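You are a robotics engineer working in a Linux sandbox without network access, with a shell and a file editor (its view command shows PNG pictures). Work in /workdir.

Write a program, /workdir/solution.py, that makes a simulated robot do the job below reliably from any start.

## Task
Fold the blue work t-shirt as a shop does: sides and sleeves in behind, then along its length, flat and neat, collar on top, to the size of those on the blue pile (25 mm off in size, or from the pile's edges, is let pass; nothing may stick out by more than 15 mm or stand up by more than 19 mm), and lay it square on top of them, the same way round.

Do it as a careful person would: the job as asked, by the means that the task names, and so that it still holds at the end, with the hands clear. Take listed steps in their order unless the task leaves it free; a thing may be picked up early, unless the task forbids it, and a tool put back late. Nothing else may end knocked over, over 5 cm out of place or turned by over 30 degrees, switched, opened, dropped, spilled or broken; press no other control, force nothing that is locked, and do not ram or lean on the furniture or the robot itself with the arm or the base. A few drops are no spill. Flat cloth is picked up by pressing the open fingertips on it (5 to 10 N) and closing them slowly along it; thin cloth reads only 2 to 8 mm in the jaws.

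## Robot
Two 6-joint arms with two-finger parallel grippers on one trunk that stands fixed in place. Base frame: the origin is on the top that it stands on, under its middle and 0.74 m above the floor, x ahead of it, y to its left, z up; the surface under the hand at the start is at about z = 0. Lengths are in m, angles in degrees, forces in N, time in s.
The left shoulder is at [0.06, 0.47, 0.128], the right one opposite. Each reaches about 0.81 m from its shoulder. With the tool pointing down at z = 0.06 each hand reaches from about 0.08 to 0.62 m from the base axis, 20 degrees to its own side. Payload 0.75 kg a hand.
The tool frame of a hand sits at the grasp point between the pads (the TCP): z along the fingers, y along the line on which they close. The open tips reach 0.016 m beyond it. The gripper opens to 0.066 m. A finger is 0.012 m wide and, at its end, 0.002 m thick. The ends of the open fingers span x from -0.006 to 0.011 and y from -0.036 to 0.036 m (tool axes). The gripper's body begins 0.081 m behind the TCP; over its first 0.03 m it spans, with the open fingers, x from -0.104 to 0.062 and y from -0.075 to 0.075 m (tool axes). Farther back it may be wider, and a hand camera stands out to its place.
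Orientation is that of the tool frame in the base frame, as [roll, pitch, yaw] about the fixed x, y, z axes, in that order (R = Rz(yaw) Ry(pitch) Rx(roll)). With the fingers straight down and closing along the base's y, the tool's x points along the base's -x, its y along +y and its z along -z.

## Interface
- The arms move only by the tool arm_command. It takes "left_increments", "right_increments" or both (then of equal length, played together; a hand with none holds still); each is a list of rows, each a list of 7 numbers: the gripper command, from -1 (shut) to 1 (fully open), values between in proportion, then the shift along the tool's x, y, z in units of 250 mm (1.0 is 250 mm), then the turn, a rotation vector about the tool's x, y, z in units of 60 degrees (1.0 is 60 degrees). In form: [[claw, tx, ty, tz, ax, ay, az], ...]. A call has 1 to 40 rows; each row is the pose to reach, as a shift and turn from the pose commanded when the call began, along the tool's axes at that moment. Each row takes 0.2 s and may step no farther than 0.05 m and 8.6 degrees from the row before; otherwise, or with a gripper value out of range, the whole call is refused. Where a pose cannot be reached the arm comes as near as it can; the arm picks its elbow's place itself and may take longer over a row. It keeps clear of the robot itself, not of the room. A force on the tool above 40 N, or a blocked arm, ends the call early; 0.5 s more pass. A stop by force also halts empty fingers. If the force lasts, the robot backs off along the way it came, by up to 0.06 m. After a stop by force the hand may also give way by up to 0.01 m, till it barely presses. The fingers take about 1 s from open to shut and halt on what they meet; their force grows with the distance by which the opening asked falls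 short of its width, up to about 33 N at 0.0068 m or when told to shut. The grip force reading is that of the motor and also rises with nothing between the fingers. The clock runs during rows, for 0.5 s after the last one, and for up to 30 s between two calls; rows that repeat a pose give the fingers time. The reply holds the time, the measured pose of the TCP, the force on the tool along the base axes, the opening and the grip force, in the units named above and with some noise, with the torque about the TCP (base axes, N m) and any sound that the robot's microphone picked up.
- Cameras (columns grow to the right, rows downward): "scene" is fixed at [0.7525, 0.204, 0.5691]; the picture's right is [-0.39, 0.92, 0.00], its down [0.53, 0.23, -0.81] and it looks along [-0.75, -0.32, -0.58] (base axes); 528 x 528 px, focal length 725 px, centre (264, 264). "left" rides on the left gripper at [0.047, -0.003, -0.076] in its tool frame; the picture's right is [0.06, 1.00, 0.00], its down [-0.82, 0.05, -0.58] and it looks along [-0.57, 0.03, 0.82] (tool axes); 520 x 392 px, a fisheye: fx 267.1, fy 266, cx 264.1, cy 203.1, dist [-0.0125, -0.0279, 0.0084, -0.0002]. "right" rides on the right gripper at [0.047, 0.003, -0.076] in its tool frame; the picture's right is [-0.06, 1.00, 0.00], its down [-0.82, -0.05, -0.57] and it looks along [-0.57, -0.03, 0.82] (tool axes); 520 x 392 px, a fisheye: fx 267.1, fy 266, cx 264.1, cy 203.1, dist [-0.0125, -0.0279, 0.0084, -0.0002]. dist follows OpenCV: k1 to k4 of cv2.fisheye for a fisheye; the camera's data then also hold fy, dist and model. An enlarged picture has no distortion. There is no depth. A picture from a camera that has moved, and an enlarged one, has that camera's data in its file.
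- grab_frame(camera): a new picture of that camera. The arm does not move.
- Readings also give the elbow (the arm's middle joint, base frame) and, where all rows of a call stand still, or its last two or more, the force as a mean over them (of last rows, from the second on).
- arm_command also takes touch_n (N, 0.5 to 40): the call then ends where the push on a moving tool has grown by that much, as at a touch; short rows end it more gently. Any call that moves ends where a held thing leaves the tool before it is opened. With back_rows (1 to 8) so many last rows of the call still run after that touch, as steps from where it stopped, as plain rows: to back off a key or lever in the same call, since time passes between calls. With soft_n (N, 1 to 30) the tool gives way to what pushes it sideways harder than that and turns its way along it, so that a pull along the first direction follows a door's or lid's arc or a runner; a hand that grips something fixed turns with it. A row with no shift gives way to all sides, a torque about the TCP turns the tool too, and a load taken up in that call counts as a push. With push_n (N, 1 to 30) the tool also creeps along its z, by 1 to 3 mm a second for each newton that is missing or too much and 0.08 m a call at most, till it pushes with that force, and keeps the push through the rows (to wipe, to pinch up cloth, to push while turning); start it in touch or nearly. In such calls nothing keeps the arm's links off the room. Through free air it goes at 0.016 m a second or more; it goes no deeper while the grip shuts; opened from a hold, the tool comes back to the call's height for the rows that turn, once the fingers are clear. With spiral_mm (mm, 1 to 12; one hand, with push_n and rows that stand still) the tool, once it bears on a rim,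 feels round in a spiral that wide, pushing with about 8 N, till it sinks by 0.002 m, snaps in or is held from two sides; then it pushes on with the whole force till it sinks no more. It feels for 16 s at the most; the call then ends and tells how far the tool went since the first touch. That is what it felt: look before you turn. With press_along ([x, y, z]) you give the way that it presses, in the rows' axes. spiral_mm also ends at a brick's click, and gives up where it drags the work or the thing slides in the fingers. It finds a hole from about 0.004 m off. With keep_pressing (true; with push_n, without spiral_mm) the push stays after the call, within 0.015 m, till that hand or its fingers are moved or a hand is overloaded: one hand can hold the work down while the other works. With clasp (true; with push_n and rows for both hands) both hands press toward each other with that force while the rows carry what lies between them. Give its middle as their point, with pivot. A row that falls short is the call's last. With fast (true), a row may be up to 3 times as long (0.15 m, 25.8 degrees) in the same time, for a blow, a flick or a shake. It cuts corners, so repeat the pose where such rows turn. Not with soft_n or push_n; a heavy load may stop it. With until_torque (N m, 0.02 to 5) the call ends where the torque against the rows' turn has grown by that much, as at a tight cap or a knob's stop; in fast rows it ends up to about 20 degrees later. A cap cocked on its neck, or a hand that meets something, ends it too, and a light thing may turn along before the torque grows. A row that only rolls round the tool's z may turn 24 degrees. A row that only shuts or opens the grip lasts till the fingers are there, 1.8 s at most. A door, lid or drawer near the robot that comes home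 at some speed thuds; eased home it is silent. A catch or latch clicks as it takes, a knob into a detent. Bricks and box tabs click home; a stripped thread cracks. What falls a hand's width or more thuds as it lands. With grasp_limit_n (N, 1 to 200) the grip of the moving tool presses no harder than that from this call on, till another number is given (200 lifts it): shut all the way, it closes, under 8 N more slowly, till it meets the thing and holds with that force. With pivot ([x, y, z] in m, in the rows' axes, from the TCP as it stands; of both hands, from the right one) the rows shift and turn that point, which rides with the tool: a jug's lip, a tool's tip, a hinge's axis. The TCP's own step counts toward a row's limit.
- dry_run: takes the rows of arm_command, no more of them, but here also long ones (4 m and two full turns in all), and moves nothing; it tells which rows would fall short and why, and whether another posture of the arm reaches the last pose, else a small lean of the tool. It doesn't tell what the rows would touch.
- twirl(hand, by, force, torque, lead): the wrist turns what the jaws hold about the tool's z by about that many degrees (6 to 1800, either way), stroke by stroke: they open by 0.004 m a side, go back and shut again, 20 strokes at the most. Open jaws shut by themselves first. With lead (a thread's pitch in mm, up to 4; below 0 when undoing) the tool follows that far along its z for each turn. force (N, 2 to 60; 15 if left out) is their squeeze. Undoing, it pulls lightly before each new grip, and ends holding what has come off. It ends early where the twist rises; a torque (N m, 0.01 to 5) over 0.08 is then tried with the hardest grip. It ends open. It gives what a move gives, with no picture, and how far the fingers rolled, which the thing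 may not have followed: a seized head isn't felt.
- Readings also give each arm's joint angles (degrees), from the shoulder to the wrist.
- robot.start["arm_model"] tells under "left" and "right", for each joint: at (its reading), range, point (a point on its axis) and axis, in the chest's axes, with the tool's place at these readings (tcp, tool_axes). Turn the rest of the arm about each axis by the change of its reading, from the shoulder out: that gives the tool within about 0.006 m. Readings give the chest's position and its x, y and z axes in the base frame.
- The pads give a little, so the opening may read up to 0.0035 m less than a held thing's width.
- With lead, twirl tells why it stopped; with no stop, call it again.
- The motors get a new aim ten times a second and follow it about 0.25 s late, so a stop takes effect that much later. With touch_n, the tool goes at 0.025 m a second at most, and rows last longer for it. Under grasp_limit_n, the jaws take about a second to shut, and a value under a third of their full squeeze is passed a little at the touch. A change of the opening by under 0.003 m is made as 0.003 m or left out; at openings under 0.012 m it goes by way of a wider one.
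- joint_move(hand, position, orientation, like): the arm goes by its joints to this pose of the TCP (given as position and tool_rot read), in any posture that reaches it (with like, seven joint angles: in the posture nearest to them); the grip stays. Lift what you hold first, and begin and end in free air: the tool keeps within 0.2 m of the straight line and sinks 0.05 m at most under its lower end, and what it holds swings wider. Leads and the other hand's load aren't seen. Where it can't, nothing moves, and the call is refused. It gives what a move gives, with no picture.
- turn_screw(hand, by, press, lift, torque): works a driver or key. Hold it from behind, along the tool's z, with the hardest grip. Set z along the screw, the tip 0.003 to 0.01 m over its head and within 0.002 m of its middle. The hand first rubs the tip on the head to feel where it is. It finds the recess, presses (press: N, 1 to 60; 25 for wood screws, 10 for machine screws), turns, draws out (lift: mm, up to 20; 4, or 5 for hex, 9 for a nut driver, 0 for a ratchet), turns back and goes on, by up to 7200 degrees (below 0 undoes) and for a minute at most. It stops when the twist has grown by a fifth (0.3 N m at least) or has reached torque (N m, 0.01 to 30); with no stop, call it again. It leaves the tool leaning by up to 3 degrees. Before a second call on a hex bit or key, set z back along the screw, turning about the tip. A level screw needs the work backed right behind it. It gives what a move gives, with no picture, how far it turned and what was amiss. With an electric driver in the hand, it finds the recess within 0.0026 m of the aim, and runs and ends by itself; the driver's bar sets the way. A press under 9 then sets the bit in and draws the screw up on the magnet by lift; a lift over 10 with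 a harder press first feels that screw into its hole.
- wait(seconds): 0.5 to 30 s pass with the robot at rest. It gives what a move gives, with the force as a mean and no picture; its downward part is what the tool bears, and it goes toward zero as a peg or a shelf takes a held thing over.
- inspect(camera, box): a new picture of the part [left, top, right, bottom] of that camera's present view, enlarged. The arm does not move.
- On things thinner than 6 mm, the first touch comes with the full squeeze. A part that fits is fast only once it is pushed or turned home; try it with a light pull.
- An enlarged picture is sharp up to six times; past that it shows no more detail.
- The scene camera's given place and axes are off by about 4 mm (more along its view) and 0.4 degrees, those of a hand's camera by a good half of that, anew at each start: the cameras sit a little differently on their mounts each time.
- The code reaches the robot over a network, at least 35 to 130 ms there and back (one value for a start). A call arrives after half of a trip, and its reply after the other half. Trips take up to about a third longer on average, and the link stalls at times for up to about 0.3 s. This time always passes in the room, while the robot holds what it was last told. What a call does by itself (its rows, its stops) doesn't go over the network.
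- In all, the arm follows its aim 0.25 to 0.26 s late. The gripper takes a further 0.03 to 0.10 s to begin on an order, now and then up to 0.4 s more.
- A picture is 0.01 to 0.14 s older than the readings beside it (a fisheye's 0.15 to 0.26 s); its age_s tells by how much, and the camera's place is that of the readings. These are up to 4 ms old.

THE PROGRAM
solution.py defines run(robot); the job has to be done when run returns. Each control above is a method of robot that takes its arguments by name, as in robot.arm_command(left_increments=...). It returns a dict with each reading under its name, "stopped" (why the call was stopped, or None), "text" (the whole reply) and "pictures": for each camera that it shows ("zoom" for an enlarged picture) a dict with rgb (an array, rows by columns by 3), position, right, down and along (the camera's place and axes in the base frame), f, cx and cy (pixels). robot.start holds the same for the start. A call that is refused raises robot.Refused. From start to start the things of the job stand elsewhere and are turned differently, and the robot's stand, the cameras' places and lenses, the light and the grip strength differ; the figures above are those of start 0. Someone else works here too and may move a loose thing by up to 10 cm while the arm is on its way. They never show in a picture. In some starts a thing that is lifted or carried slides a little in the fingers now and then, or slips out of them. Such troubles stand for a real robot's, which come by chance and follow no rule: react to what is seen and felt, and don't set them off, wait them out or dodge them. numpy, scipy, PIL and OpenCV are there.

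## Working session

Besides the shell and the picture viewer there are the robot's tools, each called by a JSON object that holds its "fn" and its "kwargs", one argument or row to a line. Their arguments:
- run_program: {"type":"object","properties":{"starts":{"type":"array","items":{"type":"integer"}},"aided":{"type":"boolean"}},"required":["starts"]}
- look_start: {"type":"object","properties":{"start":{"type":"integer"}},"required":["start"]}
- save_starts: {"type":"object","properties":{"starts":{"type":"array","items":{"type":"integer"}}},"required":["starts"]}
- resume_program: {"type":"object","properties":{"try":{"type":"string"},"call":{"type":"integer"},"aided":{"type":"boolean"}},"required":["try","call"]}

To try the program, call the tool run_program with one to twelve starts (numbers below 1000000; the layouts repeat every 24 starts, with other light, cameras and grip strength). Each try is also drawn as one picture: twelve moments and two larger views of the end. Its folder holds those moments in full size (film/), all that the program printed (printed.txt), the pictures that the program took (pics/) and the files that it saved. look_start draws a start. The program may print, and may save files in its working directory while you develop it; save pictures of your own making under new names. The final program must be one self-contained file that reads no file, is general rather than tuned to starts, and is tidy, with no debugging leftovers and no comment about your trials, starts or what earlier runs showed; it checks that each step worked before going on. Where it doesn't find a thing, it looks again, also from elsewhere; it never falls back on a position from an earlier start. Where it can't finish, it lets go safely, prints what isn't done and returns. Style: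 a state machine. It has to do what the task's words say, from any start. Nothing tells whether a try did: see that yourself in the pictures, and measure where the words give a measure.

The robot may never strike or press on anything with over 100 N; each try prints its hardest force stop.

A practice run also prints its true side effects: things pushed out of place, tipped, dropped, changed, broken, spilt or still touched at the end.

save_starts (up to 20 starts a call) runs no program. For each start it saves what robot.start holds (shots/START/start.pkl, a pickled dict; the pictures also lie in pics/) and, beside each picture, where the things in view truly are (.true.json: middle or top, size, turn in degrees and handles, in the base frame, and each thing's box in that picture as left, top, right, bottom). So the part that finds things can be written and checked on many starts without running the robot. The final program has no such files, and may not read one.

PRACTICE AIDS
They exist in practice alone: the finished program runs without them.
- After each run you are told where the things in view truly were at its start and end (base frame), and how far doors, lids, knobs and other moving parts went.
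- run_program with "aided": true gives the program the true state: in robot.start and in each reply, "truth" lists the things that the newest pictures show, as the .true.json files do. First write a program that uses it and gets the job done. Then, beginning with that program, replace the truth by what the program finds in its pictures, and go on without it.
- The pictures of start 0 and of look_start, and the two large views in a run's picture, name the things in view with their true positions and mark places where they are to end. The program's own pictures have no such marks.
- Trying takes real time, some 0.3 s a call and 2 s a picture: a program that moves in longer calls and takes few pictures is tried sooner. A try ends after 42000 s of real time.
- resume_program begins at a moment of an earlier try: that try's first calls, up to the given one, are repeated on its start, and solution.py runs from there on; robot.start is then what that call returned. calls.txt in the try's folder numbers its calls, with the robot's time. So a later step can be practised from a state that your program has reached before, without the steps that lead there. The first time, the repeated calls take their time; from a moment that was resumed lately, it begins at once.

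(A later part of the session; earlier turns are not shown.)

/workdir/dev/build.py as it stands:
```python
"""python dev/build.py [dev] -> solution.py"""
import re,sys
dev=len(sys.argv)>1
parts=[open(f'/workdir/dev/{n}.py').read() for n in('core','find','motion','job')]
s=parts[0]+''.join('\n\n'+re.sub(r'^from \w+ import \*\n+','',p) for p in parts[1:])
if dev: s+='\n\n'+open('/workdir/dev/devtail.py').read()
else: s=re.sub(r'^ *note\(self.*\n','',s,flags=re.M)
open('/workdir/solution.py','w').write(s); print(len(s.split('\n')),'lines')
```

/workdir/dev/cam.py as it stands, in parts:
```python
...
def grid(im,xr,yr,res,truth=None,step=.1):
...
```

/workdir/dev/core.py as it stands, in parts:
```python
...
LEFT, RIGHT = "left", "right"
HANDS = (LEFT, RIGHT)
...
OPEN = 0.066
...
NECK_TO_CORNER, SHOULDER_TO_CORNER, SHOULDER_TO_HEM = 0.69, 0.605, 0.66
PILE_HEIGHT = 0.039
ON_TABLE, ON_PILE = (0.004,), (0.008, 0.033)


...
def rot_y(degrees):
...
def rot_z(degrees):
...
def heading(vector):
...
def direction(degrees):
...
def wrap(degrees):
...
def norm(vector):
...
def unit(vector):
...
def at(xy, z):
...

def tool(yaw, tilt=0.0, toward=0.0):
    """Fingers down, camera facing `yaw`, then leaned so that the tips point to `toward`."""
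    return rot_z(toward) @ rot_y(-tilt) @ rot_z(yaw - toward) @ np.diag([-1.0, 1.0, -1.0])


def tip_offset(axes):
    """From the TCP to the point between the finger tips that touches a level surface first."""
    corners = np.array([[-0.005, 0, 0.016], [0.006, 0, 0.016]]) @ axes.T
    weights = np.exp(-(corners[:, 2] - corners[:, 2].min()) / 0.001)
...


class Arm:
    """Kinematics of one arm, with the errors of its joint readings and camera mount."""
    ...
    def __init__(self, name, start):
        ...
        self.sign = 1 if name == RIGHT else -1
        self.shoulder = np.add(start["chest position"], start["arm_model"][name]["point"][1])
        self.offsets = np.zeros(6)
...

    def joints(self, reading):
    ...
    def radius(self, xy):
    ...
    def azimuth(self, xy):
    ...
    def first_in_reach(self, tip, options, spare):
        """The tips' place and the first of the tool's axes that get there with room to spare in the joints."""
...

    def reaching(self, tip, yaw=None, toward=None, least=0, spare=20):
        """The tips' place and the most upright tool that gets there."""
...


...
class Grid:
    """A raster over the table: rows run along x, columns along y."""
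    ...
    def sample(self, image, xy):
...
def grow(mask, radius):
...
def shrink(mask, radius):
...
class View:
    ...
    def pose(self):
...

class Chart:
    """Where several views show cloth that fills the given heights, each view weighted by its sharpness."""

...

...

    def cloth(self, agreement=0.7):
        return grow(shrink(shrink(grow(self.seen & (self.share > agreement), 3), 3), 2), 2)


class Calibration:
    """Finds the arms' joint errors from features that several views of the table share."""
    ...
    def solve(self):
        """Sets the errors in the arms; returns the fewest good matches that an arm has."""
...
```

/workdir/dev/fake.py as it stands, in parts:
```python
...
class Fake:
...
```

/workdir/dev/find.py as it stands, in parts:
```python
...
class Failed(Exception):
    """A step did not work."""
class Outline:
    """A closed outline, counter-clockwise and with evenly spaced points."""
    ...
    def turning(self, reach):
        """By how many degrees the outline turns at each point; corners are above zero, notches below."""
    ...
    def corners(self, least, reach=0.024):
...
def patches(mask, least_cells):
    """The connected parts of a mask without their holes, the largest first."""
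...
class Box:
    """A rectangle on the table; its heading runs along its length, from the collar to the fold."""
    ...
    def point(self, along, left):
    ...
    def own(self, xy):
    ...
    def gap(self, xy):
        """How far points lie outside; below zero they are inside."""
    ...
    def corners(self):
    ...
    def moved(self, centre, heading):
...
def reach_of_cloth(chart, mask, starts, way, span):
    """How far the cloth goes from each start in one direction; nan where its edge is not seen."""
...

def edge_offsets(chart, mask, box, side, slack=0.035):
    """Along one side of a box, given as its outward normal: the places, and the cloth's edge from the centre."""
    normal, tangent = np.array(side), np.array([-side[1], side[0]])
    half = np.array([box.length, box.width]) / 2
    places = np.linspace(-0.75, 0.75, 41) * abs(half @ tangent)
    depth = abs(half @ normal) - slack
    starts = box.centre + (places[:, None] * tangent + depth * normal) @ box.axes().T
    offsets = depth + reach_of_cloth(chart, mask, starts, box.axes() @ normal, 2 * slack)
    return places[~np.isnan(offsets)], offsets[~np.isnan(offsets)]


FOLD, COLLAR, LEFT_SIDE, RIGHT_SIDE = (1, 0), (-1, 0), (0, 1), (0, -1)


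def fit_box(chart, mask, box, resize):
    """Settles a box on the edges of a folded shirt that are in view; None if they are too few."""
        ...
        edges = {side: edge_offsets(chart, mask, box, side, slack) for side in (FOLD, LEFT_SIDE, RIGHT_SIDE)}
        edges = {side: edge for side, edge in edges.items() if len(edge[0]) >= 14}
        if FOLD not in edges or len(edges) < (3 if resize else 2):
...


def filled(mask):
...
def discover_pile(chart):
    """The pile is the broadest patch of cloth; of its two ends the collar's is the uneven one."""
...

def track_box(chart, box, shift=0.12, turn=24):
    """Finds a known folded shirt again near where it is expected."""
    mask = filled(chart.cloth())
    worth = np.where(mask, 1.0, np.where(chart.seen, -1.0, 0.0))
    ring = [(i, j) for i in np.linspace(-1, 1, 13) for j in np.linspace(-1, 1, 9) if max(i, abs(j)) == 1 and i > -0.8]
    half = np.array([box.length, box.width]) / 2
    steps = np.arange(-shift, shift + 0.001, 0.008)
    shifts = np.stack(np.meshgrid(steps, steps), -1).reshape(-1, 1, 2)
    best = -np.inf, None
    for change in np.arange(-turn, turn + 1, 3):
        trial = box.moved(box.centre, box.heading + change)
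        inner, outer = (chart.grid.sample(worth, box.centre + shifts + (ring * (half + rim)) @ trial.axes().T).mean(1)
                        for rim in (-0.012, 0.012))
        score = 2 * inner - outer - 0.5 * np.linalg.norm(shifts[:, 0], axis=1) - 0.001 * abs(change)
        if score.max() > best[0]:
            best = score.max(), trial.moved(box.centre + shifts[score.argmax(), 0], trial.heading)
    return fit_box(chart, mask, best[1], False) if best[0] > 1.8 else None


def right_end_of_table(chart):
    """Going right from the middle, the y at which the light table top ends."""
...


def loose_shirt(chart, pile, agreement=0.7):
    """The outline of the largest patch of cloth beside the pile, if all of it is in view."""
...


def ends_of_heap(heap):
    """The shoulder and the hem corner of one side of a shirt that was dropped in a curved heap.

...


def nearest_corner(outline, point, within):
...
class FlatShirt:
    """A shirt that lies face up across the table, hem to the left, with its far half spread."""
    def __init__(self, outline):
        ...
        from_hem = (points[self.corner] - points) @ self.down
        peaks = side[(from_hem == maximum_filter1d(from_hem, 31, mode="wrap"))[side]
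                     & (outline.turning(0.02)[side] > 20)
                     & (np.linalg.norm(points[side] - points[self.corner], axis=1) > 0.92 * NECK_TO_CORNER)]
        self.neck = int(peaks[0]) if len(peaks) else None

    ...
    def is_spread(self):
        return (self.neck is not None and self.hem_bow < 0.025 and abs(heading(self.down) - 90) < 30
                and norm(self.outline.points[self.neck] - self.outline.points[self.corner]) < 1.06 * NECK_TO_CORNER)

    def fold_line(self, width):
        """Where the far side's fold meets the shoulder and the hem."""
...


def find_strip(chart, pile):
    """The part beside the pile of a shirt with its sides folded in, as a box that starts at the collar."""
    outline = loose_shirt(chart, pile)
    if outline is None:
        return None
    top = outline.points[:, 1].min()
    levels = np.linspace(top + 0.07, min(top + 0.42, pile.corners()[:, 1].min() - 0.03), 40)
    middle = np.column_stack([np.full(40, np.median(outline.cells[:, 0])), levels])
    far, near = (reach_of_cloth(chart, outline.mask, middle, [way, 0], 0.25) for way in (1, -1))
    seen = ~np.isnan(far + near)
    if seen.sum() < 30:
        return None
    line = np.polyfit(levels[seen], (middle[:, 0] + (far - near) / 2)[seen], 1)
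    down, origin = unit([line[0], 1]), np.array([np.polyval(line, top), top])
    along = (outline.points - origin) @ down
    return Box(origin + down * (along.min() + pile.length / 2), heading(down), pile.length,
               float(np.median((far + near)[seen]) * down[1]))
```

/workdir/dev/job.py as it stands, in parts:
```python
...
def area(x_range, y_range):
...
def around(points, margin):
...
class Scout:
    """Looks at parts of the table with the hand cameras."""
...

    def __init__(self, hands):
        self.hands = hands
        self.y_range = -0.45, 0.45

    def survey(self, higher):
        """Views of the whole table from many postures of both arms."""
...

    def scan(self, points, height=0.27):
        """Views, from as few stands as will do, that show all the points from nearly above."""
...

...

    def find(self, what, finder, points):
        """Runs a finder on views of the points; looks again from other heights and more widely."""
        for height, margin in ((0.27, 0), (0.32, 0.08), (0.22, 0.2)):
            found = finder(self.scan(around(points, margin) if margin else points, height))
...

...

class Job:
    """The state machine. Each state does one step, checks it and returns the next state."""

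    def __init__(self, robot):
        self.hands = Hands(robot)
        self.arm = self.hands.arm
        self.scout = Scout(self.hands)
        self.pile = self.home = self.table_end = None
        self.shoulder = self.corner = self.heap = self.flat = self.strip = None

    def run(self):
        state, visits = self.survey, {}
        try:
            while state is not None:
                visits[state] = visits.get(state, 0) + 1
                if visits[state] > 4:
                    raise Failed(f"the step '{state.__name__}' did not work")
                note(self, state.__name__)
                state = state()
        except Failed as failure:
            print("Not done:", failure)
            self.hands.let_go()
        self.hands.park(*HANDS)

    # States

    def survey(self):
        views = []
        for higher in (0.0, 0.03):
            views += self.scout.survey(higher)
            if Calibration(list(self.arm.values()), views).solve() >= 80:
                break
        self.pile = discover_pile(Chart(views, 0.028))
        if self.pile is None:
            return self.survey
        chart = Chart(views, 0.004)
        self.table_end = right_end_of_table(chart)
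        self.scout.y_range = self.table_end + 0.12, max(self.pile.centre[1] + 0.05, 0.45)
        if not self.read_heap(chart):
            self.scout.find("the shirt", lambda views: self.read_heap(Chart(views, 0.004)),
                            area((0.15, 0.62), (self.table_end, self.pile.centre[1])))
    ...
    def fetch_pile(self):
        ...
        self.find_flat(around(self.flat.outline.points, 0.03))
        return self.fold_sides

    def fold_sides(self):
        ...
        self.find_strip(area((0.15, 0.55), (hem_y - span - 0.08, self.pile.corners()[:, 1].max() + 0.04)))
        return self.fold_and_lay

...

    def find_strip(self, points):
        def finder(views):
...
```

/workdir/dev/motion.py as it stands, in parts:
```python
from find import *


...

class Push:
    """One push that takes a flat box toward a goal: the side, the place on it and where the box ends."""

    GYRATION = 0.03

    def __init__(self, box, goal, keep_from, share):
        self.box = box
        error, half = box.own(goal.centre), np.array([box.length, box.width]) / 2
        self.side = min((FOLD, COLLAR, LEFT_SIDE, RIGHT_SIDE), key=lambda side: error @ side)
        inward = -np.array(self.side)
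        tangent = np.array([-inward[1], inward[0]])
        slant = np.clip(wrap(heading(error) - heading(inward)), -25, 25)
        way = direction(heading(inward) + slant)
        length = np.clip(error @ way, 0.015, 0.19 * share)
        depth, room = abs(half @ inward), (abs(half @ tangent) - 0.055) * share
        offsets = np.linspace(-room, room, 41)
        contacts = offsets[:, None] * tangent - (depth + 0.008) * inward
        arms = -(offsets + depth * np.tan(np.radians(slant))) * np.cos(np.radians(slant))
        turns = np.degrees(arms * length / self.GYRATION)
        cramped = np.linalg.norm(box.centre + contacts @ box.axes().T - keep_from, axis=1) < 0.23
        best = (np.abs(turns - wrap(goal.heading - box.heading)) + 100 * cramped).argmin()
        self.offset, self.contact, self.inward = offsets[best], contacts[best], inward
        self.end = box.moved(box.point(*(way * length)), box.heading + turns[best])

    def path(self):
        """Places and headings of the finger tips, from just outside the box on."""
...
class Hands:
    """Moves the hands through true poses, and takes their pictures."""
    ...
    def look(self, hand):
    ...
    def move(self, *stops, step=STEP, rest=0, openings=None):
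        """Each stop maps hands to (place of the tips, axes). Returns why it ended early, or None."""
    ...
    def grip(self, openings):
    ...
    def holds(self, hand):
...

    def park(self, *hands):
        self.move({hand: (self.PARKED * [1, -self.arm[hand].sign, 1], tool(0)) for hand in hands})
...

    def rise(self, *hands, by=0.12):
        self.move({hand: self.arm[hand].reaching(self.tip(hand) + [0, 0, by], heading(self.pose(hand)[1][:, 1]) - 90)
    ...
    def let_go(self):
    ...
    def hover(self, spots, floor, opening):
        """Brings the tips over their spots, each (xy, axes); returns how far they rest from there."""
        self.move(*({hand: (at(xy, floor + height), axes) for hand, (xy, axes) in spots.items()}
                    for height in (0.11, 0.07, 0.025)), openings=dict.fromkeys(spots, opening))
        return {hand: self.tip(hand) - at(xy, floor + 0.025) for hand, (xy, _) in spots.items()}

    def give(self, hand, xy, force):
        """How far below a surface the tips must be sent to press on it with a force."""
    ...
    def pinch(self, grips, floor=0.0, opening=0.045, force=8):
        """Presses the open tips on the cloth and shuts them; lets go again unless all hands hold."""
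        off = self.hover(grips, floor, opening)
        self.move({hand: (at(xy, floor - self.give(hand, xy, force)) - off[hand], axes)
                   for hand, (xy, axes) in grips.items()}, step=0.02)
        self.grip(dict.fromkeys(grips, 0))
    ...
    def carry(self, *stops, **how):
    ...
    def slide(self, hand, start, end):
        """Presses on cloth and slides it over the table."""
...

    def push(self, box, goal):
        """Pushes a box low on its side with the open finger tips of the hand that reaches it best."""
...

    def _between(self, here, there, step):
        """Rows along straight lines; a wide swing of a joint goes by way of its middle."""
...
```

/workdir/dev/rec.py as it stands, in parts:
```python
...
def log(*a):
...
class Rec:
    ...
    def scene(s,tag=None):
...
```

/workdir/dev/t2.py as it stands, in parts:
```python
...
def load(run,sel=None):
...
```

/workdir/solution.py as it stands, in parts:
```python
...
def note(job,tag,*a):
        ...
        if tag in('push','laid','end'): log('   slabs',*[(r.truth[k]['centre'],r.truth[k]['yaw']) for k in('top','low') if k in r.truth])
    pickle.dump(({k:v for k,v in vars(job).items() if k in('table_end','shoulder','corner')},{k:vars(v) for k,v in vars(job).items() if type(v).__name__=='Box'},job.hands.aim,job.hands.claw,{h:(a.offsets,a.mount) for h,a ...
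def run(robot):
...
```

```bash
cd /workdir; cat > dev/ed.py <<'E'
def sub(path,a,b):
    s=open(path).read(); assert s.count(a)==1,(path,a,s.count(a)); open(path,'w').write(s.replace(a,b))
def between(path,a,b,new):
    s=open(path).read(); assert s.count(a)==1,(path,a,s.count(a)); i=s.index(a); j=s.index(b,i) if b else len(s); open(path,'w').write(s[:i]+new+s[j:])
C='/workdir/dev/core.py'; F='/workdir/dev/find.py'; M='/workdir/dev/motion.py'; J='/workdir/dev/job.py'
E
cd dev; python - <<'E'
from ed import *
old=open('/workdir/dev/old024/core.py').read()
between(C,'class Chart:','    def cloth(self',old[old.index('class Chart:'):old.index('    def cloth(self')])
sub(C,'ON_TABLE, ON_PILE = (0.004,), (0.008, 0.033)\n','ON_TABLE, ON_PILE = 0.004, 0.028\n')
between(F,'def edge_offsets(','FOLD, COLLAR,','''def edge_offsets(chart, mask, box, side, slack=0.035):
    """Along one side of a box, given as its outward normal: the places, and the cloth's edge from the centre."""
    normal, tangent = np.array(side), np.array([-side[1], side[0]])
    half = np.array([box.length, box.width]) / 2
    places = np.linspace(-0.75, 0.92 if side[1] else 0.75, 41 + 20 * abs(side[1])) * abs(half @ tangent)
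    places = np.sort(places * (tangent[0] or 1))
    depth = abs(half @ normal) - slack
    starts = box.centre + (places[:, None] * tangent + depth * normal) @ box.axes().T
    offsets = depth + reach_of_cloth(chart, mask, starts, box.axes() @ normal, 2 * slack)
    return places[~np.isnan(offsets)], offsets[~np.isnan(offsets)]


''')
sub(F,"if len(edge[0]) >= 14}","if len(edge[0]) >= (14 if resize or side == FOLD else 4)}")
between(F,'def track_box(','def right_end_of_table','''def track_box(chart, box, shift=0.12, turn=24):
    """Finds a known folded shirt again near where it is expected, by the half with the fold."""
    mask = filled(chart.cloth())
    worth = np.where(mask, 1.0, np.where(chart.seen, -1.0, 0.0))
    ring = [(1, j) for j in np.linspace(-0.8, 0.8, 9)] + [(i, j) for i in np.linspace(0.15, 0.9, 6) for j in (-1, 1)]
    half = np.array([box.length, box.width]) / 2
    steps = np.arange(-shift, shift + 0.001, 0.008)
    shifts = np.stack(np.meshgrid(steps, steps), -1).reshape(-1, 1, 2)
    best = -np.inf, None
    for change in np.arange(-turn, turn + 1, 3):
        trial = box.moved(box.centre, box.heading + change)
        inner, outer = (chart.grid.sample(worth, box.centre + shifts + (ring * (half + rim)) @ trial.axes().T).mean(1)
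                        for rim in (-0.014, 0.014))
        score = 2 * inner - outer - 0.5 * np.linalg.norm(shifts[:, 0], axis=1) - 0.001 * abs(change)
        if score.max() > best[0]:
            best = score.max(), trial.moved(box.centre + shifts[score.argmax(), 0], trial.heading)
    return fit_box(chart, mask, best[1], False) if best[0] > 1.6 else None


''')
between(F,'def loose_shirt(','def ends_of_heap','''def largest_cloth(chart, beside=None):
    """The outline of the largest patch of cloth, leaving out what lies within a box."""
    mask = chart.cloth() if beside is None else chart.cloth() & (beside.gap(chart.grid.xy) > 0.014)
    found = patches(grow(shrink(mask, 3), 3), 5000)
    return Outline(chart.grid, found[0]) if found else None


''')
between(F,'        peaks = side[(from_hem','        self.neck =','''        far_half = np.abs((points - points[self.corner]) @ direction(heading(self.down) + 90)) < 0.3
        peaks = side[((from_hem == maximum_filter1d(from_hem, 31, mode="wrap")) & (outline.turning(0.02) > 20)
                      & (from_hem > from_hem[far_half].max() - 0.025))[side]]
''')
between(F,'        return (self.neck is not None','    def fold_line','''        return (self.neck is not None and self.hem_bow < 0.025 and abs(heading(self.down) - 90) < 30
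                and 0.88 < norm(np.subtract(*self.outline.points[[self.neck, self.corner]])) / NECK_TO_CORNER < 1.06)

''')
between(F,'def find_strip(',None,'''def find_strip(chart, pile):
    """A shirt that lies across the pile with its sides folded in, as a box that starts at the collar."""
    outline = largest_cloth(chart)
    if outline is None:
        return None
    top, bottom = outline.points[:, 1].min(), outline.points[:, 1].max()
    levels = np.arange(top + 0.07, bottom - 0.04, 0.005)
    levels = levels[np.abs(levels - pile.centre[1]) > np.ptp(pile.corners()[:, 1]) / 2 + 0.025]
    middle = np.column_stack([np.full(len(levels), np.median(outline.cells[:, 0])), levels])
    far, near = (reach_of_cloth(chart, outline.mask, middle, [way, 0], 0.25) for way in (1, -1))
    seen = ~np.isnan(far + near)
    upper = seen & (levels < pile.centre[1])
    if upper.sum() < 20:
        return None
    line = np.polyfit(levels[seen], (middle[:, 0] + (far - near) / 2)[seen], 1)
    down, origin = unit([line[0], 1]), np.array([np.polyval(line, top), top])
    along = (outline.points - origin) @ down
    return Box(origin + down * (along.min() + pile.length / 2), heading(down), pile.length,
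               float(np.median((far + near)[upper]) * down[1]))
''')
between(M,'class Push:','    def path(self)','''class Push:
    """One push on a long side that takes a flat box toward a goal: the place on it and where the box ends."""

    GYRATION, LONGEST = 0.03, 0.3

    def __init__(self, box, goal, keep_from, share):
        self.box = box
        error = box.own(goal.centre)
        self.inward = inward = np.array([0.0, 1.0 if error[1] > 0 else -1.0])
        tangent = np.array([-inward[1], 0.0])
        slant = np.clip(wrap(heading(error) - heading(inward)), -25, 25)
        way = direction(heading(inward) + slant)
        length = np.clip(error @ way, 0.025, self.LONGEST * share)
        depth, room = box.width / 2, (box.length / 2 - 0.055) * share
        offsets = np.linspace(-room, room, 41)
        contacts = offsets[:, None] * tangent - (depth + 0.008) * inward
        arms = -(offsets + depth * np.tan(np.radians(slant))) * np.cos(np.radians(slant))
        turns = np.degrees(arms * length / self.GYRATION)
        cramped = np.linalg.norm(box.centre + contacts @ box.axes().T - keep_from, axis=1) < 0.23
        best = (np.abs(turns - wrap(goal.heading - box.heading)) + 100 * cramped).argmin()
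        self.contact = contacts[best]
        self.end = box.moved(box.point(*(way * length)), box.heading + turns[best])

''')
between(M,'    def park(self','    def rise(self','''    def free(self):
        return [hand for hand in HANDS if not self.holds(hand)]

    def parked(self, hand):
        return self.PARKED * [1, -self.arm[hand].sign, 1], tool(0)

    def park(self, *hands):
        self.move({hand: self.parked(hand) for hand in hands})

    def make_way(self, hand, places):
        """Parks the other hand if it is free and near any of the places."""
        other = LEFT if hand == RIGHT else RIGHT
        apart = min(self.arm[hand].sign * (self.tip(other)[1] - place[1]) for place in places)
        if apart < 0.3 and not self.holds(other):
            self.park(other)

''')
between(M,'    def push(self','    def _between(','''    def push(self, box, goal, escort=lambda box: {}):
        """Pushes a box low on its side with open finger tips; `escort` moves the other hand along with it."""
        for share in (1.0, 0.8, 0.6, 0.4, 0.25):
            push = Push(box, goal, self.arm[LEFT].shoulder[:2], share)
            near_wall = push.inward[1] < 0 and push.path()[0][0][1] > self.arm[LEFT].shoulder[1] - 0.05
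            ways = {hand: [self.arm[hand].reaching(at(xy, 0.009), yaw, yaw, 0 if near_wall else 22)
                           for xy, yaw in push.path()] for hand in self.free()}
            room = {hand: min(self.arm[hand].room(tip + [0, 0, up] - tip_offset(axes), axes)
                              for tip, axes in way for up in (0, 0.11)) for hand, way in ways.items()}
            hand = max(room, key=room.get)
            if room[hand] > 4:
                break
        way = ways[hand]
        self.make_way(hand, [tip for tip, _ in way])
        off = self.hover({hand: (way[0][0][:2], way[0][1])}, 0.009, OPEN)[hand]
        note(self, "hover")
        self.move(*({hand: (tip - off, axes), **escort(where)}
                    for (tip, axes), where in zip(way, (box, box, push.end))), step=0.018, rest=1)
        tip, axes = way[-1]
        back = tip[:2] - 0.02 * direction(push.path()[-1][1])
        self.move({hand: (at(back, 0.014), axes)}, {hand: (at(back, 0.11), axes)},
                  {hand: self.arm[hand].reaching(at(back, 0.18), push.path()[-1][1])})
        return push.end

    def pat(self, stops, floor, force=9):
        """Presses the tips down at one set of spots, each (xy, axes), after another."""
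        off = self.hover(stops[0], floor + 0.02, 0.024)
        self.move(*({hand: (at(xy, floor + (0.04 if lifted else -self.give(hand, xy, force))) - off[hand], axes)
                     for hand, (xy, axes) in spots.items()} for spots in stops for lifted in (1, 0, 0, 1)))

''')
sub(M,'''        off = self.hover(grips, floor, opening)
''','''        off = self.hover(grips, floor, opening)
        note(self, "hover")
''')
sub(M,'from find import *\n','from find import *\n')

between(J,'    def __init__(self, hands):','    def survey(self, higher)','''    def __init__(self, hands):
        self.hands = hands
        self.y_range = -0.45, 0.45

''')
between(J,'    def scan(self','    def find(self, what','''    def scan(self, points, height):
        """Views that show the points from nearly above, taken with the free hands side by side."""
        stands = [(hand, at(xy, height), yaw) for hand in self.hands.free() for arm in [self.hands.arm[hand]]
                  for xy in Grid((0.22, 0.53), (-0.6, 0.61), 0.06).xy.reshape(-1, 2) for yaw in (-90, -45, 0, 45, 90)
                  if self.y_range[0] < xy[1] < self.y_range[1] and xy[1] * arm.sign < 0.1 and arm.radius(xy) > 0.25
                  and arm.room(at(xy, height + 0.016), tool(yaw)) > 11]
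        shown = np.array([self._shows(tip, yaw, points) for _, tip, yaw in stands])
        views, unseen = [], shown.any(0)
        while True:
            stop = {hand: (self.hands.tip(hand), None) for hand in HANDS if self.hands.holds(hand)}
            seconds = np.array([2 + max(norm(tip - self.hands.tip(hand)) / 0.24,
                                        abs(yaw - heading(-self.hands.pose(hand)[1][:, 0])) / 42)
                                for hand, tip, yaw in stands])
            looking = {}
            while len(stop) < len(HANDS):
                gain = (shown & unseen).sum(1) * [self._fits(hand, tip, stop) for hand, tip, _ in stands]
                best = int((gain / seconds).argmax())
                if gain[best] <= 0.03 * len(points):
                    break
                hand, tip, yaw = stands[best]
                stop[hand] = looking[hand] = tip, tool(yaw)
                unseen &= ~shown[best]
            if not looking:
                return views
            aside = {hand: self.hands.parked(hand) for hand in HANDS
                     if hand not in stop and not self._fits(hand, self.hands.tip(hand), stop)}
            self.hands.move({**looking, **aside}, rest=1, openings=dict.fromkeys(looking, OPEN))
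            views += [self.hands.look(hand) for hand in looking]

    def _fits(self, hand, tip, others):
        return hand not in others and all(self.hands.arm[hand].sign * (place[1] - tip[1]) > 0.29
                                          for place, _ in others.values())

    @staticmethod
    def _shows(tip, yaw, points):
        """The points that lie in the band beneath the camera or in the gap between the fingers."""
        ahead, aside = ((points - tip[:2] + 0.047 * direction(yaw)) @ rot_z(yaw)[:2, :2]).T / (tip[2] + 0.08)
        return (ahead > -0.07) & ((ahead < 0.42) & (np.abs(aside) < 0.85) | (ahead < 0.8) & (np.abs(aside) < 0.22))

''')
sub(J,"((0.27, 0), (0.32, 0.08), (0.22, 0.2))","((0.29, 0), (0.33, 0.08), (0.22, 0.2))")
between(J,'class Job:',None,'''class Job:
    """The state machine. Each state does one step, checks it and returns the next state."""

    WORK_PLACE = np.array([0.355, -0.03])

    def __init__(self, robot):
        self.hands = Hands(robot)
        self.arm = self.hands.arm
        self.scout = Scout(self.hands)
        self.pile = self.home = None
        self.shoulder = self.corner = self.heap = self.flat = self.strip = None

    def run(self):
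        state, visits = self.survey, {}
        try:
            while state is not None:
                visits[state] = visits.get(state, 0) + 1
                if visits[state] > 4:
                    raise Failed(f"the step '{state.__name__}' did not work")
                note(self, state.__name__)
                state = state()
        except Failed as failure:
            print("Not done:", failure)
            self.hands.let_go()
        self.hands.park(*HANDS)

    # States

    def survey(self):
        views = []
        for higher in (0.0, 0.03):
            views += self.scout.survey(higher)
            if Calibration(list(self.arm.values()), views).solve() >= 80:
                break
        self.home = self.pile = discover_pile(Chart(views, ON_PILE))
        if self.pile is None:
            return self.survey
        chart = Chart(views, ON_TABLE)
        table_end = right_end_of_table(chart)
        self.scout.y_range = table_end + 0.12, max(self.pile.centre[1] + 0.05, 0.45)
        if not self.read_heap(chart):
            self.scout.find("the shirt", lambda views: self.read_heap(Chart(views, ON_TABLE)),
                            area((0.15, 0.62), (table_end, self.pile.centre[1])))
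        note(self, "pile", vars(self.pile), table_end)
        return self.slide_heap if self.arm[LEFT].radius(self.corner) > 0.73 else self.pick_up

    def slide_heap(self):
        """The right hand slides the heap's broad end to where the left one can reach its corner."""
        way = unit(self.arm[LEFT].shoulder[:2] - self.corner)
        shift = way * (self.arm[LEFT].radius(self.corner) - 0.68)
        start = self.corner + 0.05 * unit(way + self.heap.inward(self.corner))
        self.hands.make_way(RIGHT, [start, start + shift])
        self.hands.slide(RIGHT, start, start + shift)
        self.find_ends(self.shoulder + shift / 4, self.corner + shift)
        return self.slide_heap if self.arm[LEFT].radius(self.corner) > 0.74 else self.pick_up

    def pick_up(self):
        """Takes the shirt by a shoulder and the hem corner below it, and rests that corner on the pile."""
        inward = self.heap.inward(self.shoulder)
        shoulder = self.shoulder + 0.012 * inward
        corner = self.corner + 0.019 * self.heap.inward(self.corner)
        if not self.hands.pinch({LEFT: (corner, self.arm[LEFT].reaching(at(corner, 0), spare=26)[1]),
                                 RIGHT: (shoulder, self.arm[RIGHT].reaching(at(shoulder, 0), heading(-inward))[1])},
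                                opening=0.05):
            self.find_ends(self.shoulder, self.corner)
            return self.pick_up
        rest = self.resting_place(self.pile)
        self.hands.carry(self.both(at(corner - [0.03, 0], 0.15), at(shoulder - [0.03, 0], 0.15)),
                         {LEFT: self.arm[LEFT].reaching(at(rest - [0, 0.14], 0.27)), **self.escort(self.pile)},
                         {LEFT: self.arm[LEFT].reaching(at(rest - [0, 0.06], PILE_HEIGHT + 0.06))},
                         {LEFT: self.arm[LEFT].reaching(at(rest, PILE_HEIGHT + 0.012))})
        self.hands.grip({LEFT: 0.04})
        self.hands.move({LEFT: self.arm[LEFT].reaching(at(rest + [0, 0.03], 0.14))})
        note(self, "rested")
        return self.fetch_pile

    def fetch_pile(self):
        """Pushes the pile, with the hem corner on it, to where both hands can reach over it."""
        for _ in range(6):
            self.find_pile()
            ahead = self.pile.centre[1] - self.WORK_PLACE[1]
            if ahead < 0.015 and abs(self.pile.heading) < 6 or ahead < -0.015:
                return self.spread
            goal = self.WORK_PLACE[0], min(self.WORK_PLACE[1], self.pile.centre[1] - 0.03)
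            self.push_pile(self.pile.moved(goal, 0), self.escort)
            if not self.hands.holds(RIGHT):
                raise Failed("the shoulder was lost from the hand")
        raise Failed("the pile could not be pushed within reach")

    def spread(self):
        """Hangs the shirt from the shoulder and the hem corner, and lays it face up across the pile."""
        for inside in (0.012, 0.035, 0.06):
            corner = self.resting_place(self.pile) - [0, inside]
            if self.hands.pinch({LEFT: (corner, self.arm[LEFT].reaching(at(corner, PILE_HEIGHT), spare=26)[1])},
                                floor=PILE_HEIGHT, opening=0.05):
                break
        else:
            raise Failed("the hem corner could not be taken again")
        hem_y = self.pile.centre[1] + 0.28
        top_y = hem_y - SHOULDER_TO_CORNER + inside - 0.012
        self.hands.carry(self.both((0.36, corner[1] + 0.05, 0.25), (0.4, top_y - 0.03, 0.45)),
                         self.both((0.45, hem_y, 0.555), (0.47, top_y, 0.555)), rest=2)
        note(self, "up")
        self.hands.carry(self.both((0.55, hem_y, 0.49), (0.55, top_y, 0.49)),
                         self.both((0.43, hem_y, 0.335), (0.45, top_y, 0.335)),
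                         self.both((0.22, hem_y, 0.09), (0.25, top_y, 0.08)), step=0.04)
        self.hands.grip(dict.fromkeys(HANDS, 0.046))
        self.hands.move(self.both((0.23, hem_y + 0.02, 0.18), (0.27, top_y - 0.02, 0.18)))
        self.find_flat(area((0.34, 0.62), (top_y - 0.13, hem_y + 0.07)))
        return self.fold_sides

    def fold_sides(self):
        """Hangs the shirt along the far side's fold, then lays it back and forth so the near side goes under."""
        width = self.pile.width + 0.006
        shoulder, hem = self.flat.fold_line(width)
        down = unit(hem - shoulder)
        shoulder, hem, yaw = shoulder + 0.015 * down, hem - 0.015 * down, heading(down)
        note(self, "side", shoulder, hem)
        if not self.hands.pinch({LEFT: (hem, self.arm[LEFT].reaching(at(hem, 0), yaw - 180, yaw - 180, spare=26)[1]),
                                 RIGHT: (shoulder, tool(yaw))}, opening=0.045):
            self.find_flat(around([shoulder, hem], 0.14))
            return self.fold_sides
        span = SHOULDER_TO_HEM - 0.03
        hem_y, near = self.pile.centre[1] + 0.26, 0.18

        def stop(x, z, slack=0.0):
            return {LEFT: self.arm[LEFT].reaching((x, hem_y - slack / 2, z), -90),
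                    RIGHT: self.arm[RIGHT].reaching((x, hem_y - span + slack / 2, z), 90)}

        self.hands.carry(stop(0.44, 0.13, 0.03), stop(0.38, 0.35, 0.01), stop(0.37, 0.53), rest=2)
        note(self, "hang2")
        self.hands.carry(stop(0.37, 0.49), stop(near, width + 0.02), step=0.03, rest=2)
        note(self, "turn")
        self.hands.carry(stop(near + 0.15, 0.175), stop(near + 0.28, 0.045), stop(near + 0.29, 0.015, 0.025), step=0.03)
        self.hands.grip(dict.fromkeys(HANDS, 0.03))
        self.hands.move(stop(near + 0.31, 0.14, 0.01))
        self.find_strip(area((0.15, 0.57), (hem_y - span - 0.08, hem_y + 0.04)))
        return self.fold_and_lay

    def fold_and_lay(self):
        """Hangs the strip along the fold across it, and lays it on the pile from the collar on."""
        half, across = self.strip.width / 2 - 0.055, self.strip.heading + 90
        middle = self.strip.point(self.pile.length / 2 + 0.005, 0)
        note(self, "strip", vars(self.strip), vars(self.pile), middle)
        grips = {hand: (tip[:2], axes) for hand, (tip, axes) in self.pair(middle, half, across, PILE_HEIGHT).items()}
        self.hands.move(self.pair(middle, half + 0.03, across, 0.2))
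        if not self.hands.pinch(grips, floor=PILE_HEIGHT + 0.004, opening=OPEN, force=11):
            self.hands.park(*HANDS)
            self.find_strip(around(np.r_[self.strip.corners(), self.pile.corners()], 0.06))
            return self.fold_and_lay
        half = norm((self.hands.tip(LEFT) - self.hands.tip(RIGHT))[:2]) / 2 + 0.002

        def over_pile(before_fold, z, turn=0):
            return self.pair(self.pile.point(self.pile.length / 2 - before_fold, 0), half,
                             self.pile.heading + 90 + turn, PILE_HEIGHT + z)

        self.hands.carry(self.pair(middle, half, across, 0.15),
                         self.pair(middle + [-0.01, 0.015], half, across - 5, 0.27),
                         over_pile(0.22, 0.32, 75), over_pile(0.245, 0.37, 60), over_pile(0.27, 0.38, 40),
                         over_pile(0.3, 0.38, 20), over_pile(0.32, 0.38), step=0.04, rest=2)
        note(self, "hang3")
        self.hands.carry(over_pile(0.335, 0.355), over_pile(0.33, 0.335), over_pile(0.18, 0.18),
                         over_pile(0.022, 0.02), over_pile(0.017, 0.008), step=0.03, rest=1)
        self.hands.grip(dict.fromkeys(HANDS, 0.02))
        self.hands.move(over_pile(-0.008, 0.05), over_pile(0.0, 0.1), step=0.03)
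        note(self, "laid")
        return self.pat_down

    def pat_down(self):
        """Presses the fold and the side edges flat."""
        end, side = self.pile.length / 2 - 0.018, self.pile.width / 2 - 0.022
        spots = [(end, side, -side / 3), (end, side / 3, -side)]
        spots += [(end - back, side, -side) for back in (0.08, 0.17, 0.26)]
        self.hands.pat([{hand: (tip[:2], axes) for hand, (tip, axes) in self.pair(
            self.pile.point(along, (left + right) / 2), (left - right) / 2, self.pile.heading + 90, 0.06).items()}
            for along, left, right in spots], PILE_HEIGHT + 0.014)
        self.hands.move(self.pair(self.pile.centre, 0.18, 90, 0.25))
        note(self, "patted")
        self.scout.scan(around(self.pile.corners(), 0.04), 0.29)
        return self.return_pile

    def return_pile(self):
        """Pushes the pile back to where it was."""
        for _ in range(8):
            self.find_pile()
            if norm(self.pile.centre - self.home.centre) < 0.027 and abs(self.pile.heading - self.home.heading) < 15:
                note(self, "end")
                return None
            self.push_pile(self.home.moved(self.home.centre, np.clip(self.home.heading, -10, 10)))
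        raise Failed("the pile could not be pushed back to its place")

    # Poses of the hands

    def both(self, left, right):
        return {LEFT: self.arm[LEFT].reaching(left), RIGHT: self.arm[RIGHT].reaching(right)}

    def pair(self, middle, half, line, z):
        """Both hands on a fold, leaning away from each other; for reach they roll about the fold and no other way."""
        rolls = [Rotation.from_rotvec(at(direction(line), 0) * roll, degrees=True).as_matrix()
                 for roll in sorted(range(-50, 51, 2), key=abs)]
        return {hand: self.arm[hand].first_in_reach(at(middle - half * direction(yaw), z),
                                                    [roll @ tool(yaw, lean, yaw) for roll in rolls], 8)
                for hand, yaw, lean in ((LEFT, line - 180, 28), (RIGHT, line, 14))}

    @staticmethod
    def resting_place(pile):
        return pile.point(-0.04, 0.01)

    def escort(self, pile):
        """Where the right hand holds the shoulder, with some slack, while the hem corner rests on the pile."""
        corner = self.resting_place(pile)
        y = np.clip(corner[1] - 0.48, -0.4, 0.09)
        rise = np.sqrt(max((SHOULDER_TO_CORNER - 0.07) ** 2 - (corner[1] - y) ** 2, 0.01))
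        return {RIGHT: self.arm[RIGHT].reaching((0.35, y, PILE_HEIGHT + min(rise, 0.36)))}

    def push_pile(self, goal, *escort):
        """One push toward a goal, on a way that keeps clear of the left arm's foot."""
        way = goal.centre - self.pile.centre
        x, y = self.pile.centre + way * min(1, Push.LONGEST / norm(way))
        foot = self.arm[LEFT].shoulder
        if max(y, self.pile.centre[1]) > foot[1] - 0.17:
            x = max(x, foot[0] + 0.132 + self.pile.length / 2)
        note(self, "push", self.pile.centre, self.pile.heading, x, y, goal.heading)
        self.pile = self.hands.push(self.pile, goal.moved((x, y), goal.heading), *escort)
        note(self, "plan", self.pile.centre, self.pile.heading)

    # Finding things again

    def read_heap(self, chart):
        self.heap = largest_cloth(chart, self.pile)
        ends = self.heap and ends_of_heap(self.heap)
        if ends:
            self.shoulder, self.corner = ends
        return ends

    def find_ends(self, shoulder, corner):
        def finder(views):
            heap = largest_cloth(Chart(views, ON_TABLE), self.pile)
            ends = heap and [nearest_corner(heap, point, 0.06) for point in (shoulder, corner)]
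            return (heap, *ends) if ends and all(end is not None for end in ends) else None

        points = around([shoulder, corner], 0.1)
        self.heap, self.shoulder, self.corner = self.scout.find("the shirt's shoulder or corner", finder, points)

    def find_flat(self, points):
        def finder(views):
            outline = largest_cloth(Chart(views, ON_TABLE))
            flat = outline and FlatShirt(outline)
            return flat if flat and flat.is_spread() else None

        self.flat = self.scout.find("a spread shirt", finder, points)

    def find_strip(self, points):
        def finder(views):
            self.pile = track_box(Chart(views, ON_PILE), self.pile) or self.pile
            return find_strip(Chart(views, ON_TABLE), self.pile)

        self.strip = self.scout.find("the shirt with its sides folded in", finder, points)

    def find_pile(self):
        ends = [self.pile.point(along, left) for along in np.linspace(0.4, 1.15, 5) * self.pile.length / 2
                for left in np.linspace(-1.15, 1.15, 7) * self.pile.width / 2]
        self.pile = self.scout.find("the pile", lambda views: track_box(Chart(views, ON_PILE), self.pile),
                                    np.array(ends))


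def run(robot):
    Job(robot).run()
''')
E
cat > /workdir/dev/devtail.py <<'E'
import sys; sys.path.insert(0,'/workdir/dev')
from rec import *
def note(job,tag,*a):
    hands=getattr(job,'hands',job); r=hands.robot; real='fake' not in os.getcwd()
    if tag=='hover':
        if real:
            old=r.tag; r.tag='hover'
            for h in HANDS:
                if hands.tip(h)[2]<.1: hands.look(h)
            r.tag=old
        return
    r.tag=tag.replace('_','')
    log('##',tag,*[{k:np.round(v,3).tolist() for k,v in x.items()} if isinstance(x,dict) else np.round(x,3) for x in a])
    if tag in('up','rested','hang2','turn','hang3','laid','patted','end','fold_sides','fold_and_lay','spread','pick_up','push') and real:
        r.scene()
        if tag in('push','laid','end','spread','fold_and_lay','patted'): log('   slabs',*[(r.truth[k]['centre'],r.truth[k]['yaw']) for k in('top','low') if k in r.truth])
    pickle.dump(({k:v for k,v in vars(job).items() if k in('shoulder','corner','heap','flat') and type(v).__name__=='ndarray'},{k:vars(v) for k,v in vars(job).items() if type(v).__name__=='Box'},job.hands.aim,job.hands.claw,{h:(a.offsets,a.mount) for h,a in job.arm.items()},job.scout.y_range),open(f's{r.n:03d}_{tag}.pk','wb'))
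def run(robot):
    robot=Rec(robot); job=Job(robot); robot.hands=job.hands; job.run()
E
cat > /workdir/dev/fake2.py <<'E'
"""kinematic dry run with synthetic charts: python dev/fake2.py layouts"""
import sys,os,pickle,importlib.util,cv2,collections; sys.path.insert(0,'/workdir/dev')
import numpy as np
from fake import Fake
from kin import *
W=pickle.load(open('/workdir/dev/worlds.pk','rb'))
def go(n):
    d=f'/tmp/fake_start{n}'; os.system(f'rm -rf {d}; mkdir {d}'); os.chdir(d)
    sp=importlib.util.spec_from_file_location('sol','/workdir/solution.py'); m=importlib.util.module_from_spec(sp); sp.loader.exec_module(m)
    w={'pile':m.Box(**W[n][0]),'shirt':W[n][1],'tag':''}; end=W[n][2]; Real=m.Chart; rng=np.random.default_rng(n+int(os.environ.get('SEED',0)))
    class Chart(Real):
        def __init__(s,views,z,grid=Real.GRID):
            s.grid=G=grid; M=np.zeros(G.xy.shape[:2],np.uint8); B=w['pile']; L,H=B.length/2,B.width/2
            pile=np.array([B.point(*p) for p in((L,H),(L,-H),(-L+.03,-H),(-L,-.075),(-L+.015,0),(-L,.075),(-L+.03,H))])
            for P in(pile,w['shirt']):
                if P is not None: cv2.fillPoly(M,[np.rint((np.array(P)-G.origin)/G.cell)[:,::-1].astype(np.int32)],1)
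            s.share=M*1.; s.seen=M<9; s.dark=G.xy[...,1]<end
    m.Chart=Chart; m.Calibration.solve=lambda s:999; m.Hands.look=lambda s,h:w.__setitem__('looks',w.get('looks',0)+1)
    note=m.note; times=[]
    def hook(job,tag,*a):
        if tag=='hover': return
        w['tag']=tag; y=w['pile'].centre[1]; times.append(f"{tag}:{f.r['time_s']:.0f}")
        if tag=='slide_heap': w['shirt']=w['shirt']+(lambda s:s)(m.unit(job.arm['left'].shoulder[:2]-job.corner)*(job.arm['left'].radius(job.corner)-.68))*np.clip((w['shirt'][:,1:]-job.shoulder[1])/.2,.25,1)
        if tag=='rested': w['shirt']=None
        if tag=='up': w['shirt']=np.array([(.57,0),(.55,-.56),(.36,-.65),(.29,-.625),(.18,-.62),(.17,0)])+[0,y+.28]
        if tag=='plan': w['pile']=w['pile'].moved(a[0]+rng.normal(0,.008,2),a[1]+rng.normal(0,3))
        if tag=='hang2': w['shirt']=np.array([(.48,.26),(.48,-.38),(.41,-.415),(.34,-.40),(.27,-.415),(.20,-.38),(.20,.26)])+[0,y]
        if tag=='hang3': w['shirt']=None
        note(job,tag,*a)
    m.note=hook
    f=Fake(218); out=[]; import builtins,fake
    fake.print=lambda *a:out.append(w['tag']+' '+' '.join(map(str,a)))
    cmd=f.arm_command; arm=m.Arm('left',f.start)
    def command(**k):
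        r=dict(cmd(**k),text=''); q=arm.joints(r); e=arm.shoulder+(m.rot_z(-q[0])@m.rot_y(q[1]+arm.CRANK))[:,2]*arm.UPPER
        if e[1]>end+1.44-.1: out.append(f"{w['tag']} elbow {e.round(2)} wall {end+1.44:.2f}")
        return r
    f.arm_command=command
    m.run(f); print('==',n,'time',f.r['time_s'],'calls',f.n,'looks',w['looks'],'pushes',open('log.txt').read().count('## plan'))
    if os.environ.get('T'): print(*times)
    for o in out[:int(os.environ.get('N',6))]: print('   ',o)
for n in sys.argv[1:]: go(int(n))
E
cd /workdir; python dev/build.py dev; T=1 python dev/fake2.py 0 5 3 11
```

```text
1195 lines
== 0 time 179.2 calls 76 looks 46 pushes 4
survey:0 pile:26 pick_up:26 rested:39 fetch_pile:39 push:42 plan:51 push:56 plan:64 spread:70 up:79 fold_sides:90 side:90 hang2:100 turn:103 fold_and_lay:115 strip:115 hang3:129 laid:136 pat_down:136 patted:145 return_pile:149 push:151 plan:161 push:166 plan:174 end:177
    strip   call 52 margin left -99 [ 0.25  -0.088  0.169]
    strip   call 52 margin right -6.3 [ 0.422 -0.094  0.17 ]
    pat_down   call 59 margin right -8.9 [ 0.491 -0.083  0.187]
    pat_down   call 60 jump left [ 39.  57.  25.  22.  81. -50.] [ 39.  42.  53.  23.  68. -55.] [0.48 0.04 0.11]
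    pat_down   call 60 margin right -2.5 [ 0.514 -0.068  0.11 ]
== 5 time 198.8 calls 81 looks 48 pushes 5
survey:0 pile:26 pick_up:26 rested:38 fetch_pile:38 push:41 plan:52 push:55 plan:64 push:70 plan:79 spread:84 up:94 fold_sides:106 side:106 hang2:115 turn:119 fold_and_lay:130 strip:130 hang3:144 laid:151 pat_down:151 patted:160 return_pile:165 push:168 plan:178 push:183 plan:193 end:197
    strip   call 56 margin left -99 [ 0.251 -0.087  0.172]
    strip   call 56 margin right -99 [ 0.419 -0.089  0.168]
    pat_down   call 63 margin right -8.8 [ 0.492 -0.086  0.187]
    pat_down   call 64 jump left [ 39.  55.  28.  22.  79. -49.] [ 39.  41.  55.  23.  68. -55.] [0.48 0.04 0.11]
    pat_down   call 64 margin right -1.6 [ 0.515 -0.07   0.11 ]
== 3 time 170.0 calls 71 looks 46 pushes 2
survey:0 pile:26 slide_heap:26 pick_up:40 rested:50 fetch_pile:50 push:52 plan:62 spread:68 up:77 fold_sides:89 side:89 hang2:99 turn:103 fold_and_lay:114 strip:114 hang3:127 laid:134 pat_down:134 patted:143 return_pile:146 push:150 plan:163 end:168
    strip   call 51 margin left -99 [ 0.251 -0.086  0.172]
    strip   call 51 margin right -99 [ 0.419 -0.088  0.168]
    pat_down   call 58 margin right -9.1 [ 0.504 -0.08   0.186]
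    pat_down   call 59 margin left -0.1 [0.528 0.015 0.11 ]
    pat_down   call 59 jump left [ 38.  59.  21.  20.  80. -52.] [ 38.  43.  50.  22.  69. -58.] [0.5  0.04 0.11]
    pat_down   call 59 margin right -5.2 [ 0.528 -0.064  0.11 ]
== 11 time 179.8 calls 74 looks 46 pushes 4
survey:0 pile:26 pick_up:26 rested:39 fetch_pile:39 push:40 plan:51 push:58 plan:67 spread:73 up:82 fold_sides:94 side:94 hang2:103 turn:107 fold_and_lay:118 strip:118 hang3:132 laid:139 pat_down:139 patted:148 return_pile:151 push:155 plan:165 push:168 plan:175 end:178
    strip   call 51 margin left -99 [ 0.25  -0.088  0.17 ]
    strip   call 51 margin right -99 [ 0.422 -0.093  0.17 ]
    pat_down   call 58 margin right -99 [ 0.492 -0.085  0.191]
    pat_down   call 59 margin left -99 [0.508 0.005 0.11 ]
```

```bash
cd /workdir/dev; python - <<'E'
from ed import *
between(C,'def tool(yaw','def tip_offset','''def lean(tilt, toward):
    """The turn that makes downward fingers point a little toward a heading."""
    return rot_z(toward) @ rot_y(-tilt) @ rot_z(-toward)


def tool(yaw, tilt=0.0, toward=0.0):
    """Fingers down, camera facing `yaw`, then leaned."""
    return lean(tilt, toward) @ rot_z(yaw) @ np.diag([-1.0, 1.0, -1.0])


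''')
sub(C,'''    def reaching(self, tip''','''    def leaning_out(self, tip, axes):
        """The tips' place and the given tool, leaned outward as far as it takes to get there."""
        return self.first_in_reach(tip, [lean(tilt, self.azimuth(tip)) @ axes for tilt in range(0, 61, 2)], 6)

    def reaching(self, tip''')
between(M,'''        self.move(*({hand: (at(xy, floor + height), axes)''','''        return {hand: self.tip(hand) - at(xy, floor + 0.025)''','''        self.move(*({hand: self.arm[hand].leaning_out(at(xy, floor + height), axes)
                     for hand, (xy, axes) in spots.items()} for height in (0.11, 0.07)),
                  {hand: (at(xy, floor + 0.025), axes) for hand, (xy, axes) in spots.items()},
                  openings=dict.fromkeys(spots, opening))
''')
sub(M,'''        self.move({hand: (at(back, 0.014), axes)}, {hand: (at(back, 0.11), axes)},
                  {hand: self.arm[hand].reaching(at(back, 0.18), push.path()[-1][1])})''','''        self.move(*({hand: self.arm[hand].leaning_out(at(back, z), axes)} for z in (0.014, 0.09, 0.16)))''')
sub(M,'''                              for tip, axes in way for up in (0, 0.11)) for''','''                              for tip, axes in way for up in (0, 0.04)) for''')
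sub(J,"self.hands.move(self.pair(middle, half + 0.03, across, 0.2))","self.hands.move(self.pair(middle, half + 0.02, across, 0.18))")
sub(J,"""            self.pile.point(along, (left + right) / 2), (left - right) / 2, self.pile.heading + 90, 0.06).items()}""","""            self.pile.point(along, (left + right) / 2), (left - right) / 2, self.pile.heading + 90, 0.1).items()}""")
E
cd ..; python dev/build.py dev; N=8 python dev/fake2.py 0 1 2 3 4 5 7 9 11 13 14 21 22 23
```

```text
1205 lines
== 0 time 180.4 calls 76 looks 46 pushes 4
== 1 time 198.0 calls 82 looks 51 pushes 4
    strip   call 61 margin right -99 [0.364 0.051 0.357]
== 2 time 166.2 calls 73 looks 48 pushes 2
== 3 time 169.6 calls 71 looks 46 pushes 2
== 4 time 185.2 calls 76 looks 46 pushes 4
    strip   call 54 margin left -3.7 [0.217 0.042 0.438]
== 5 time 197.4 calls 81 looks 48 pushes 5
== 7 time 177.4 calls 74 looks 47 pushes 3
    strip   call 54 margin left -1.6 [ 0.25  -0.123  0.087]
== 9 time 184.8 calls 75 looks 46 pushes 4
== 11 time 178.6 calls 74 looks 46 pushes 4
== 13 time 197.0 calls 82 looks 50 pushes 4
== 14 time 167.2 calls 71 looks 44 pushes 2
== 21 time 179.0 calls 76 looks 47 pushes 4
== 22 time 217.0 calls 89 looks 49 pushes 7
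== 23 time 165.2 calls 74 looks 49 pushes 2
```

```bash
cd /workdir; for n in 1 4 7 22; do echo == $n; grep -E "## (push|plan|strip)" /tmp/fake_start$n/log.txt | cut -c1-250; done
```

```text
== 1
## push [0.374 0.449] -1.362 0.37 0.149 0
## plan [0.37  0.149] 1.374
## push [0.373 0.156] 2.363 0.355 -0.03 0
## plan [ 0.355 -0.03 ] 0.674
## strip {'centre': [0.341, -0.262], 'heading': 87.357, 'length': 0.356, 'width': 0.282} {'centre': [0.335, 0.097], 'heading': 6.327, 'length': 0.356, 'width': 0.281} [ 0.349 -0.08 ]
## push [ 0.345 -0.023] 2.03 0.364 0.277 -1.339
## plan [0.364 0.277] -0.52
## push [0.36  0.281] 0.842 0.374 0.448 -1.339
## plan [0.374 0.448] -0.591
== 4
## push [0.38  0.566] 4.837 0.371 0.267 0
## plan [0.371 0.267] 0.132
## push [0.366 0.265] 5.149 0.355 -0.03 0
## plan [ 0.355 -0.03 ] 1.35
## strip {'centre': [0.34, -0.279], 'heading': 90.0, 'length': 0.358, 'width': 0.282} {'centre': [0.361, -0.043], 'heading': 1.458, 'length': 0.358, 'width': 0.285} [ 0.34  -0.094]
## push [ 0.361 -0.043] 1.273 0.371 0.257 4.814
## plan [0.371 0.257] 5.784
## push [0.366 0.259] 1.446 0.38 0.558 4.814
## plan [0.38  0.558] 3.941
== 7
## push [0.297 0.236] -7.761 0.355 -0.03 0
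## plan [ 0.355 -0.03 ] -12.293
## push [ 0.355 -0.028] -13.384 0.355 -0.058 0
## plan [ 0.355 -0.058] -8.515
## strip {'centre': [0.34, -0.302], 'heading': 90.0, 'length': 0.347, 'width': 0.282} {'centre': [0.348, -0.062], 'heading': -11.044, 'length': 0.347, 'width': 0.278} [ 0.34  -0.124]
## push [ 0.349 -0.062] -11.446 0.298 0.234 -7.761
## plan [0.298 0.234] -8.535
== 22
## push [0.353 0.534] -0.848 0.371 0.234 0
## plan [0.371 0.235] 0.286
## push [0.36  0.225] -3.794 0.355 -0.03 0
## plan [ 0.355 -0.03 ] -1.08
## push [ 0.35  -0.019] -6.099 0.355 -0.049 0
## plan [ 0.355 -0.049] -1.431
## strip {'centre': [0.34, -0.275], 'heading': 90.0, 'length': 0.358, 'width': 0.282} {'centre': [0.363, -0.039], 'heading': -2.146, 'length': 0.358, 'width': 0.285} [ 0.34  -0.091]
## push [ 0.362 -0.038] -2.341 0.357 0.262 -0.848
## plan [0.357 0.262] 0.061
## push [0.352 0.266] 3.77 0.371 0.534 -0.848
## plan [0.371 0.534] -2.003
## push [0.39  0.541] 2.95 0.371 0.534 -0.848
## plan [0.381 0.518] 0.472
## push [0.378 0.511] -4.578 0.371 0.534 -0.848
## plan [0.371 0.535] -1.473
```

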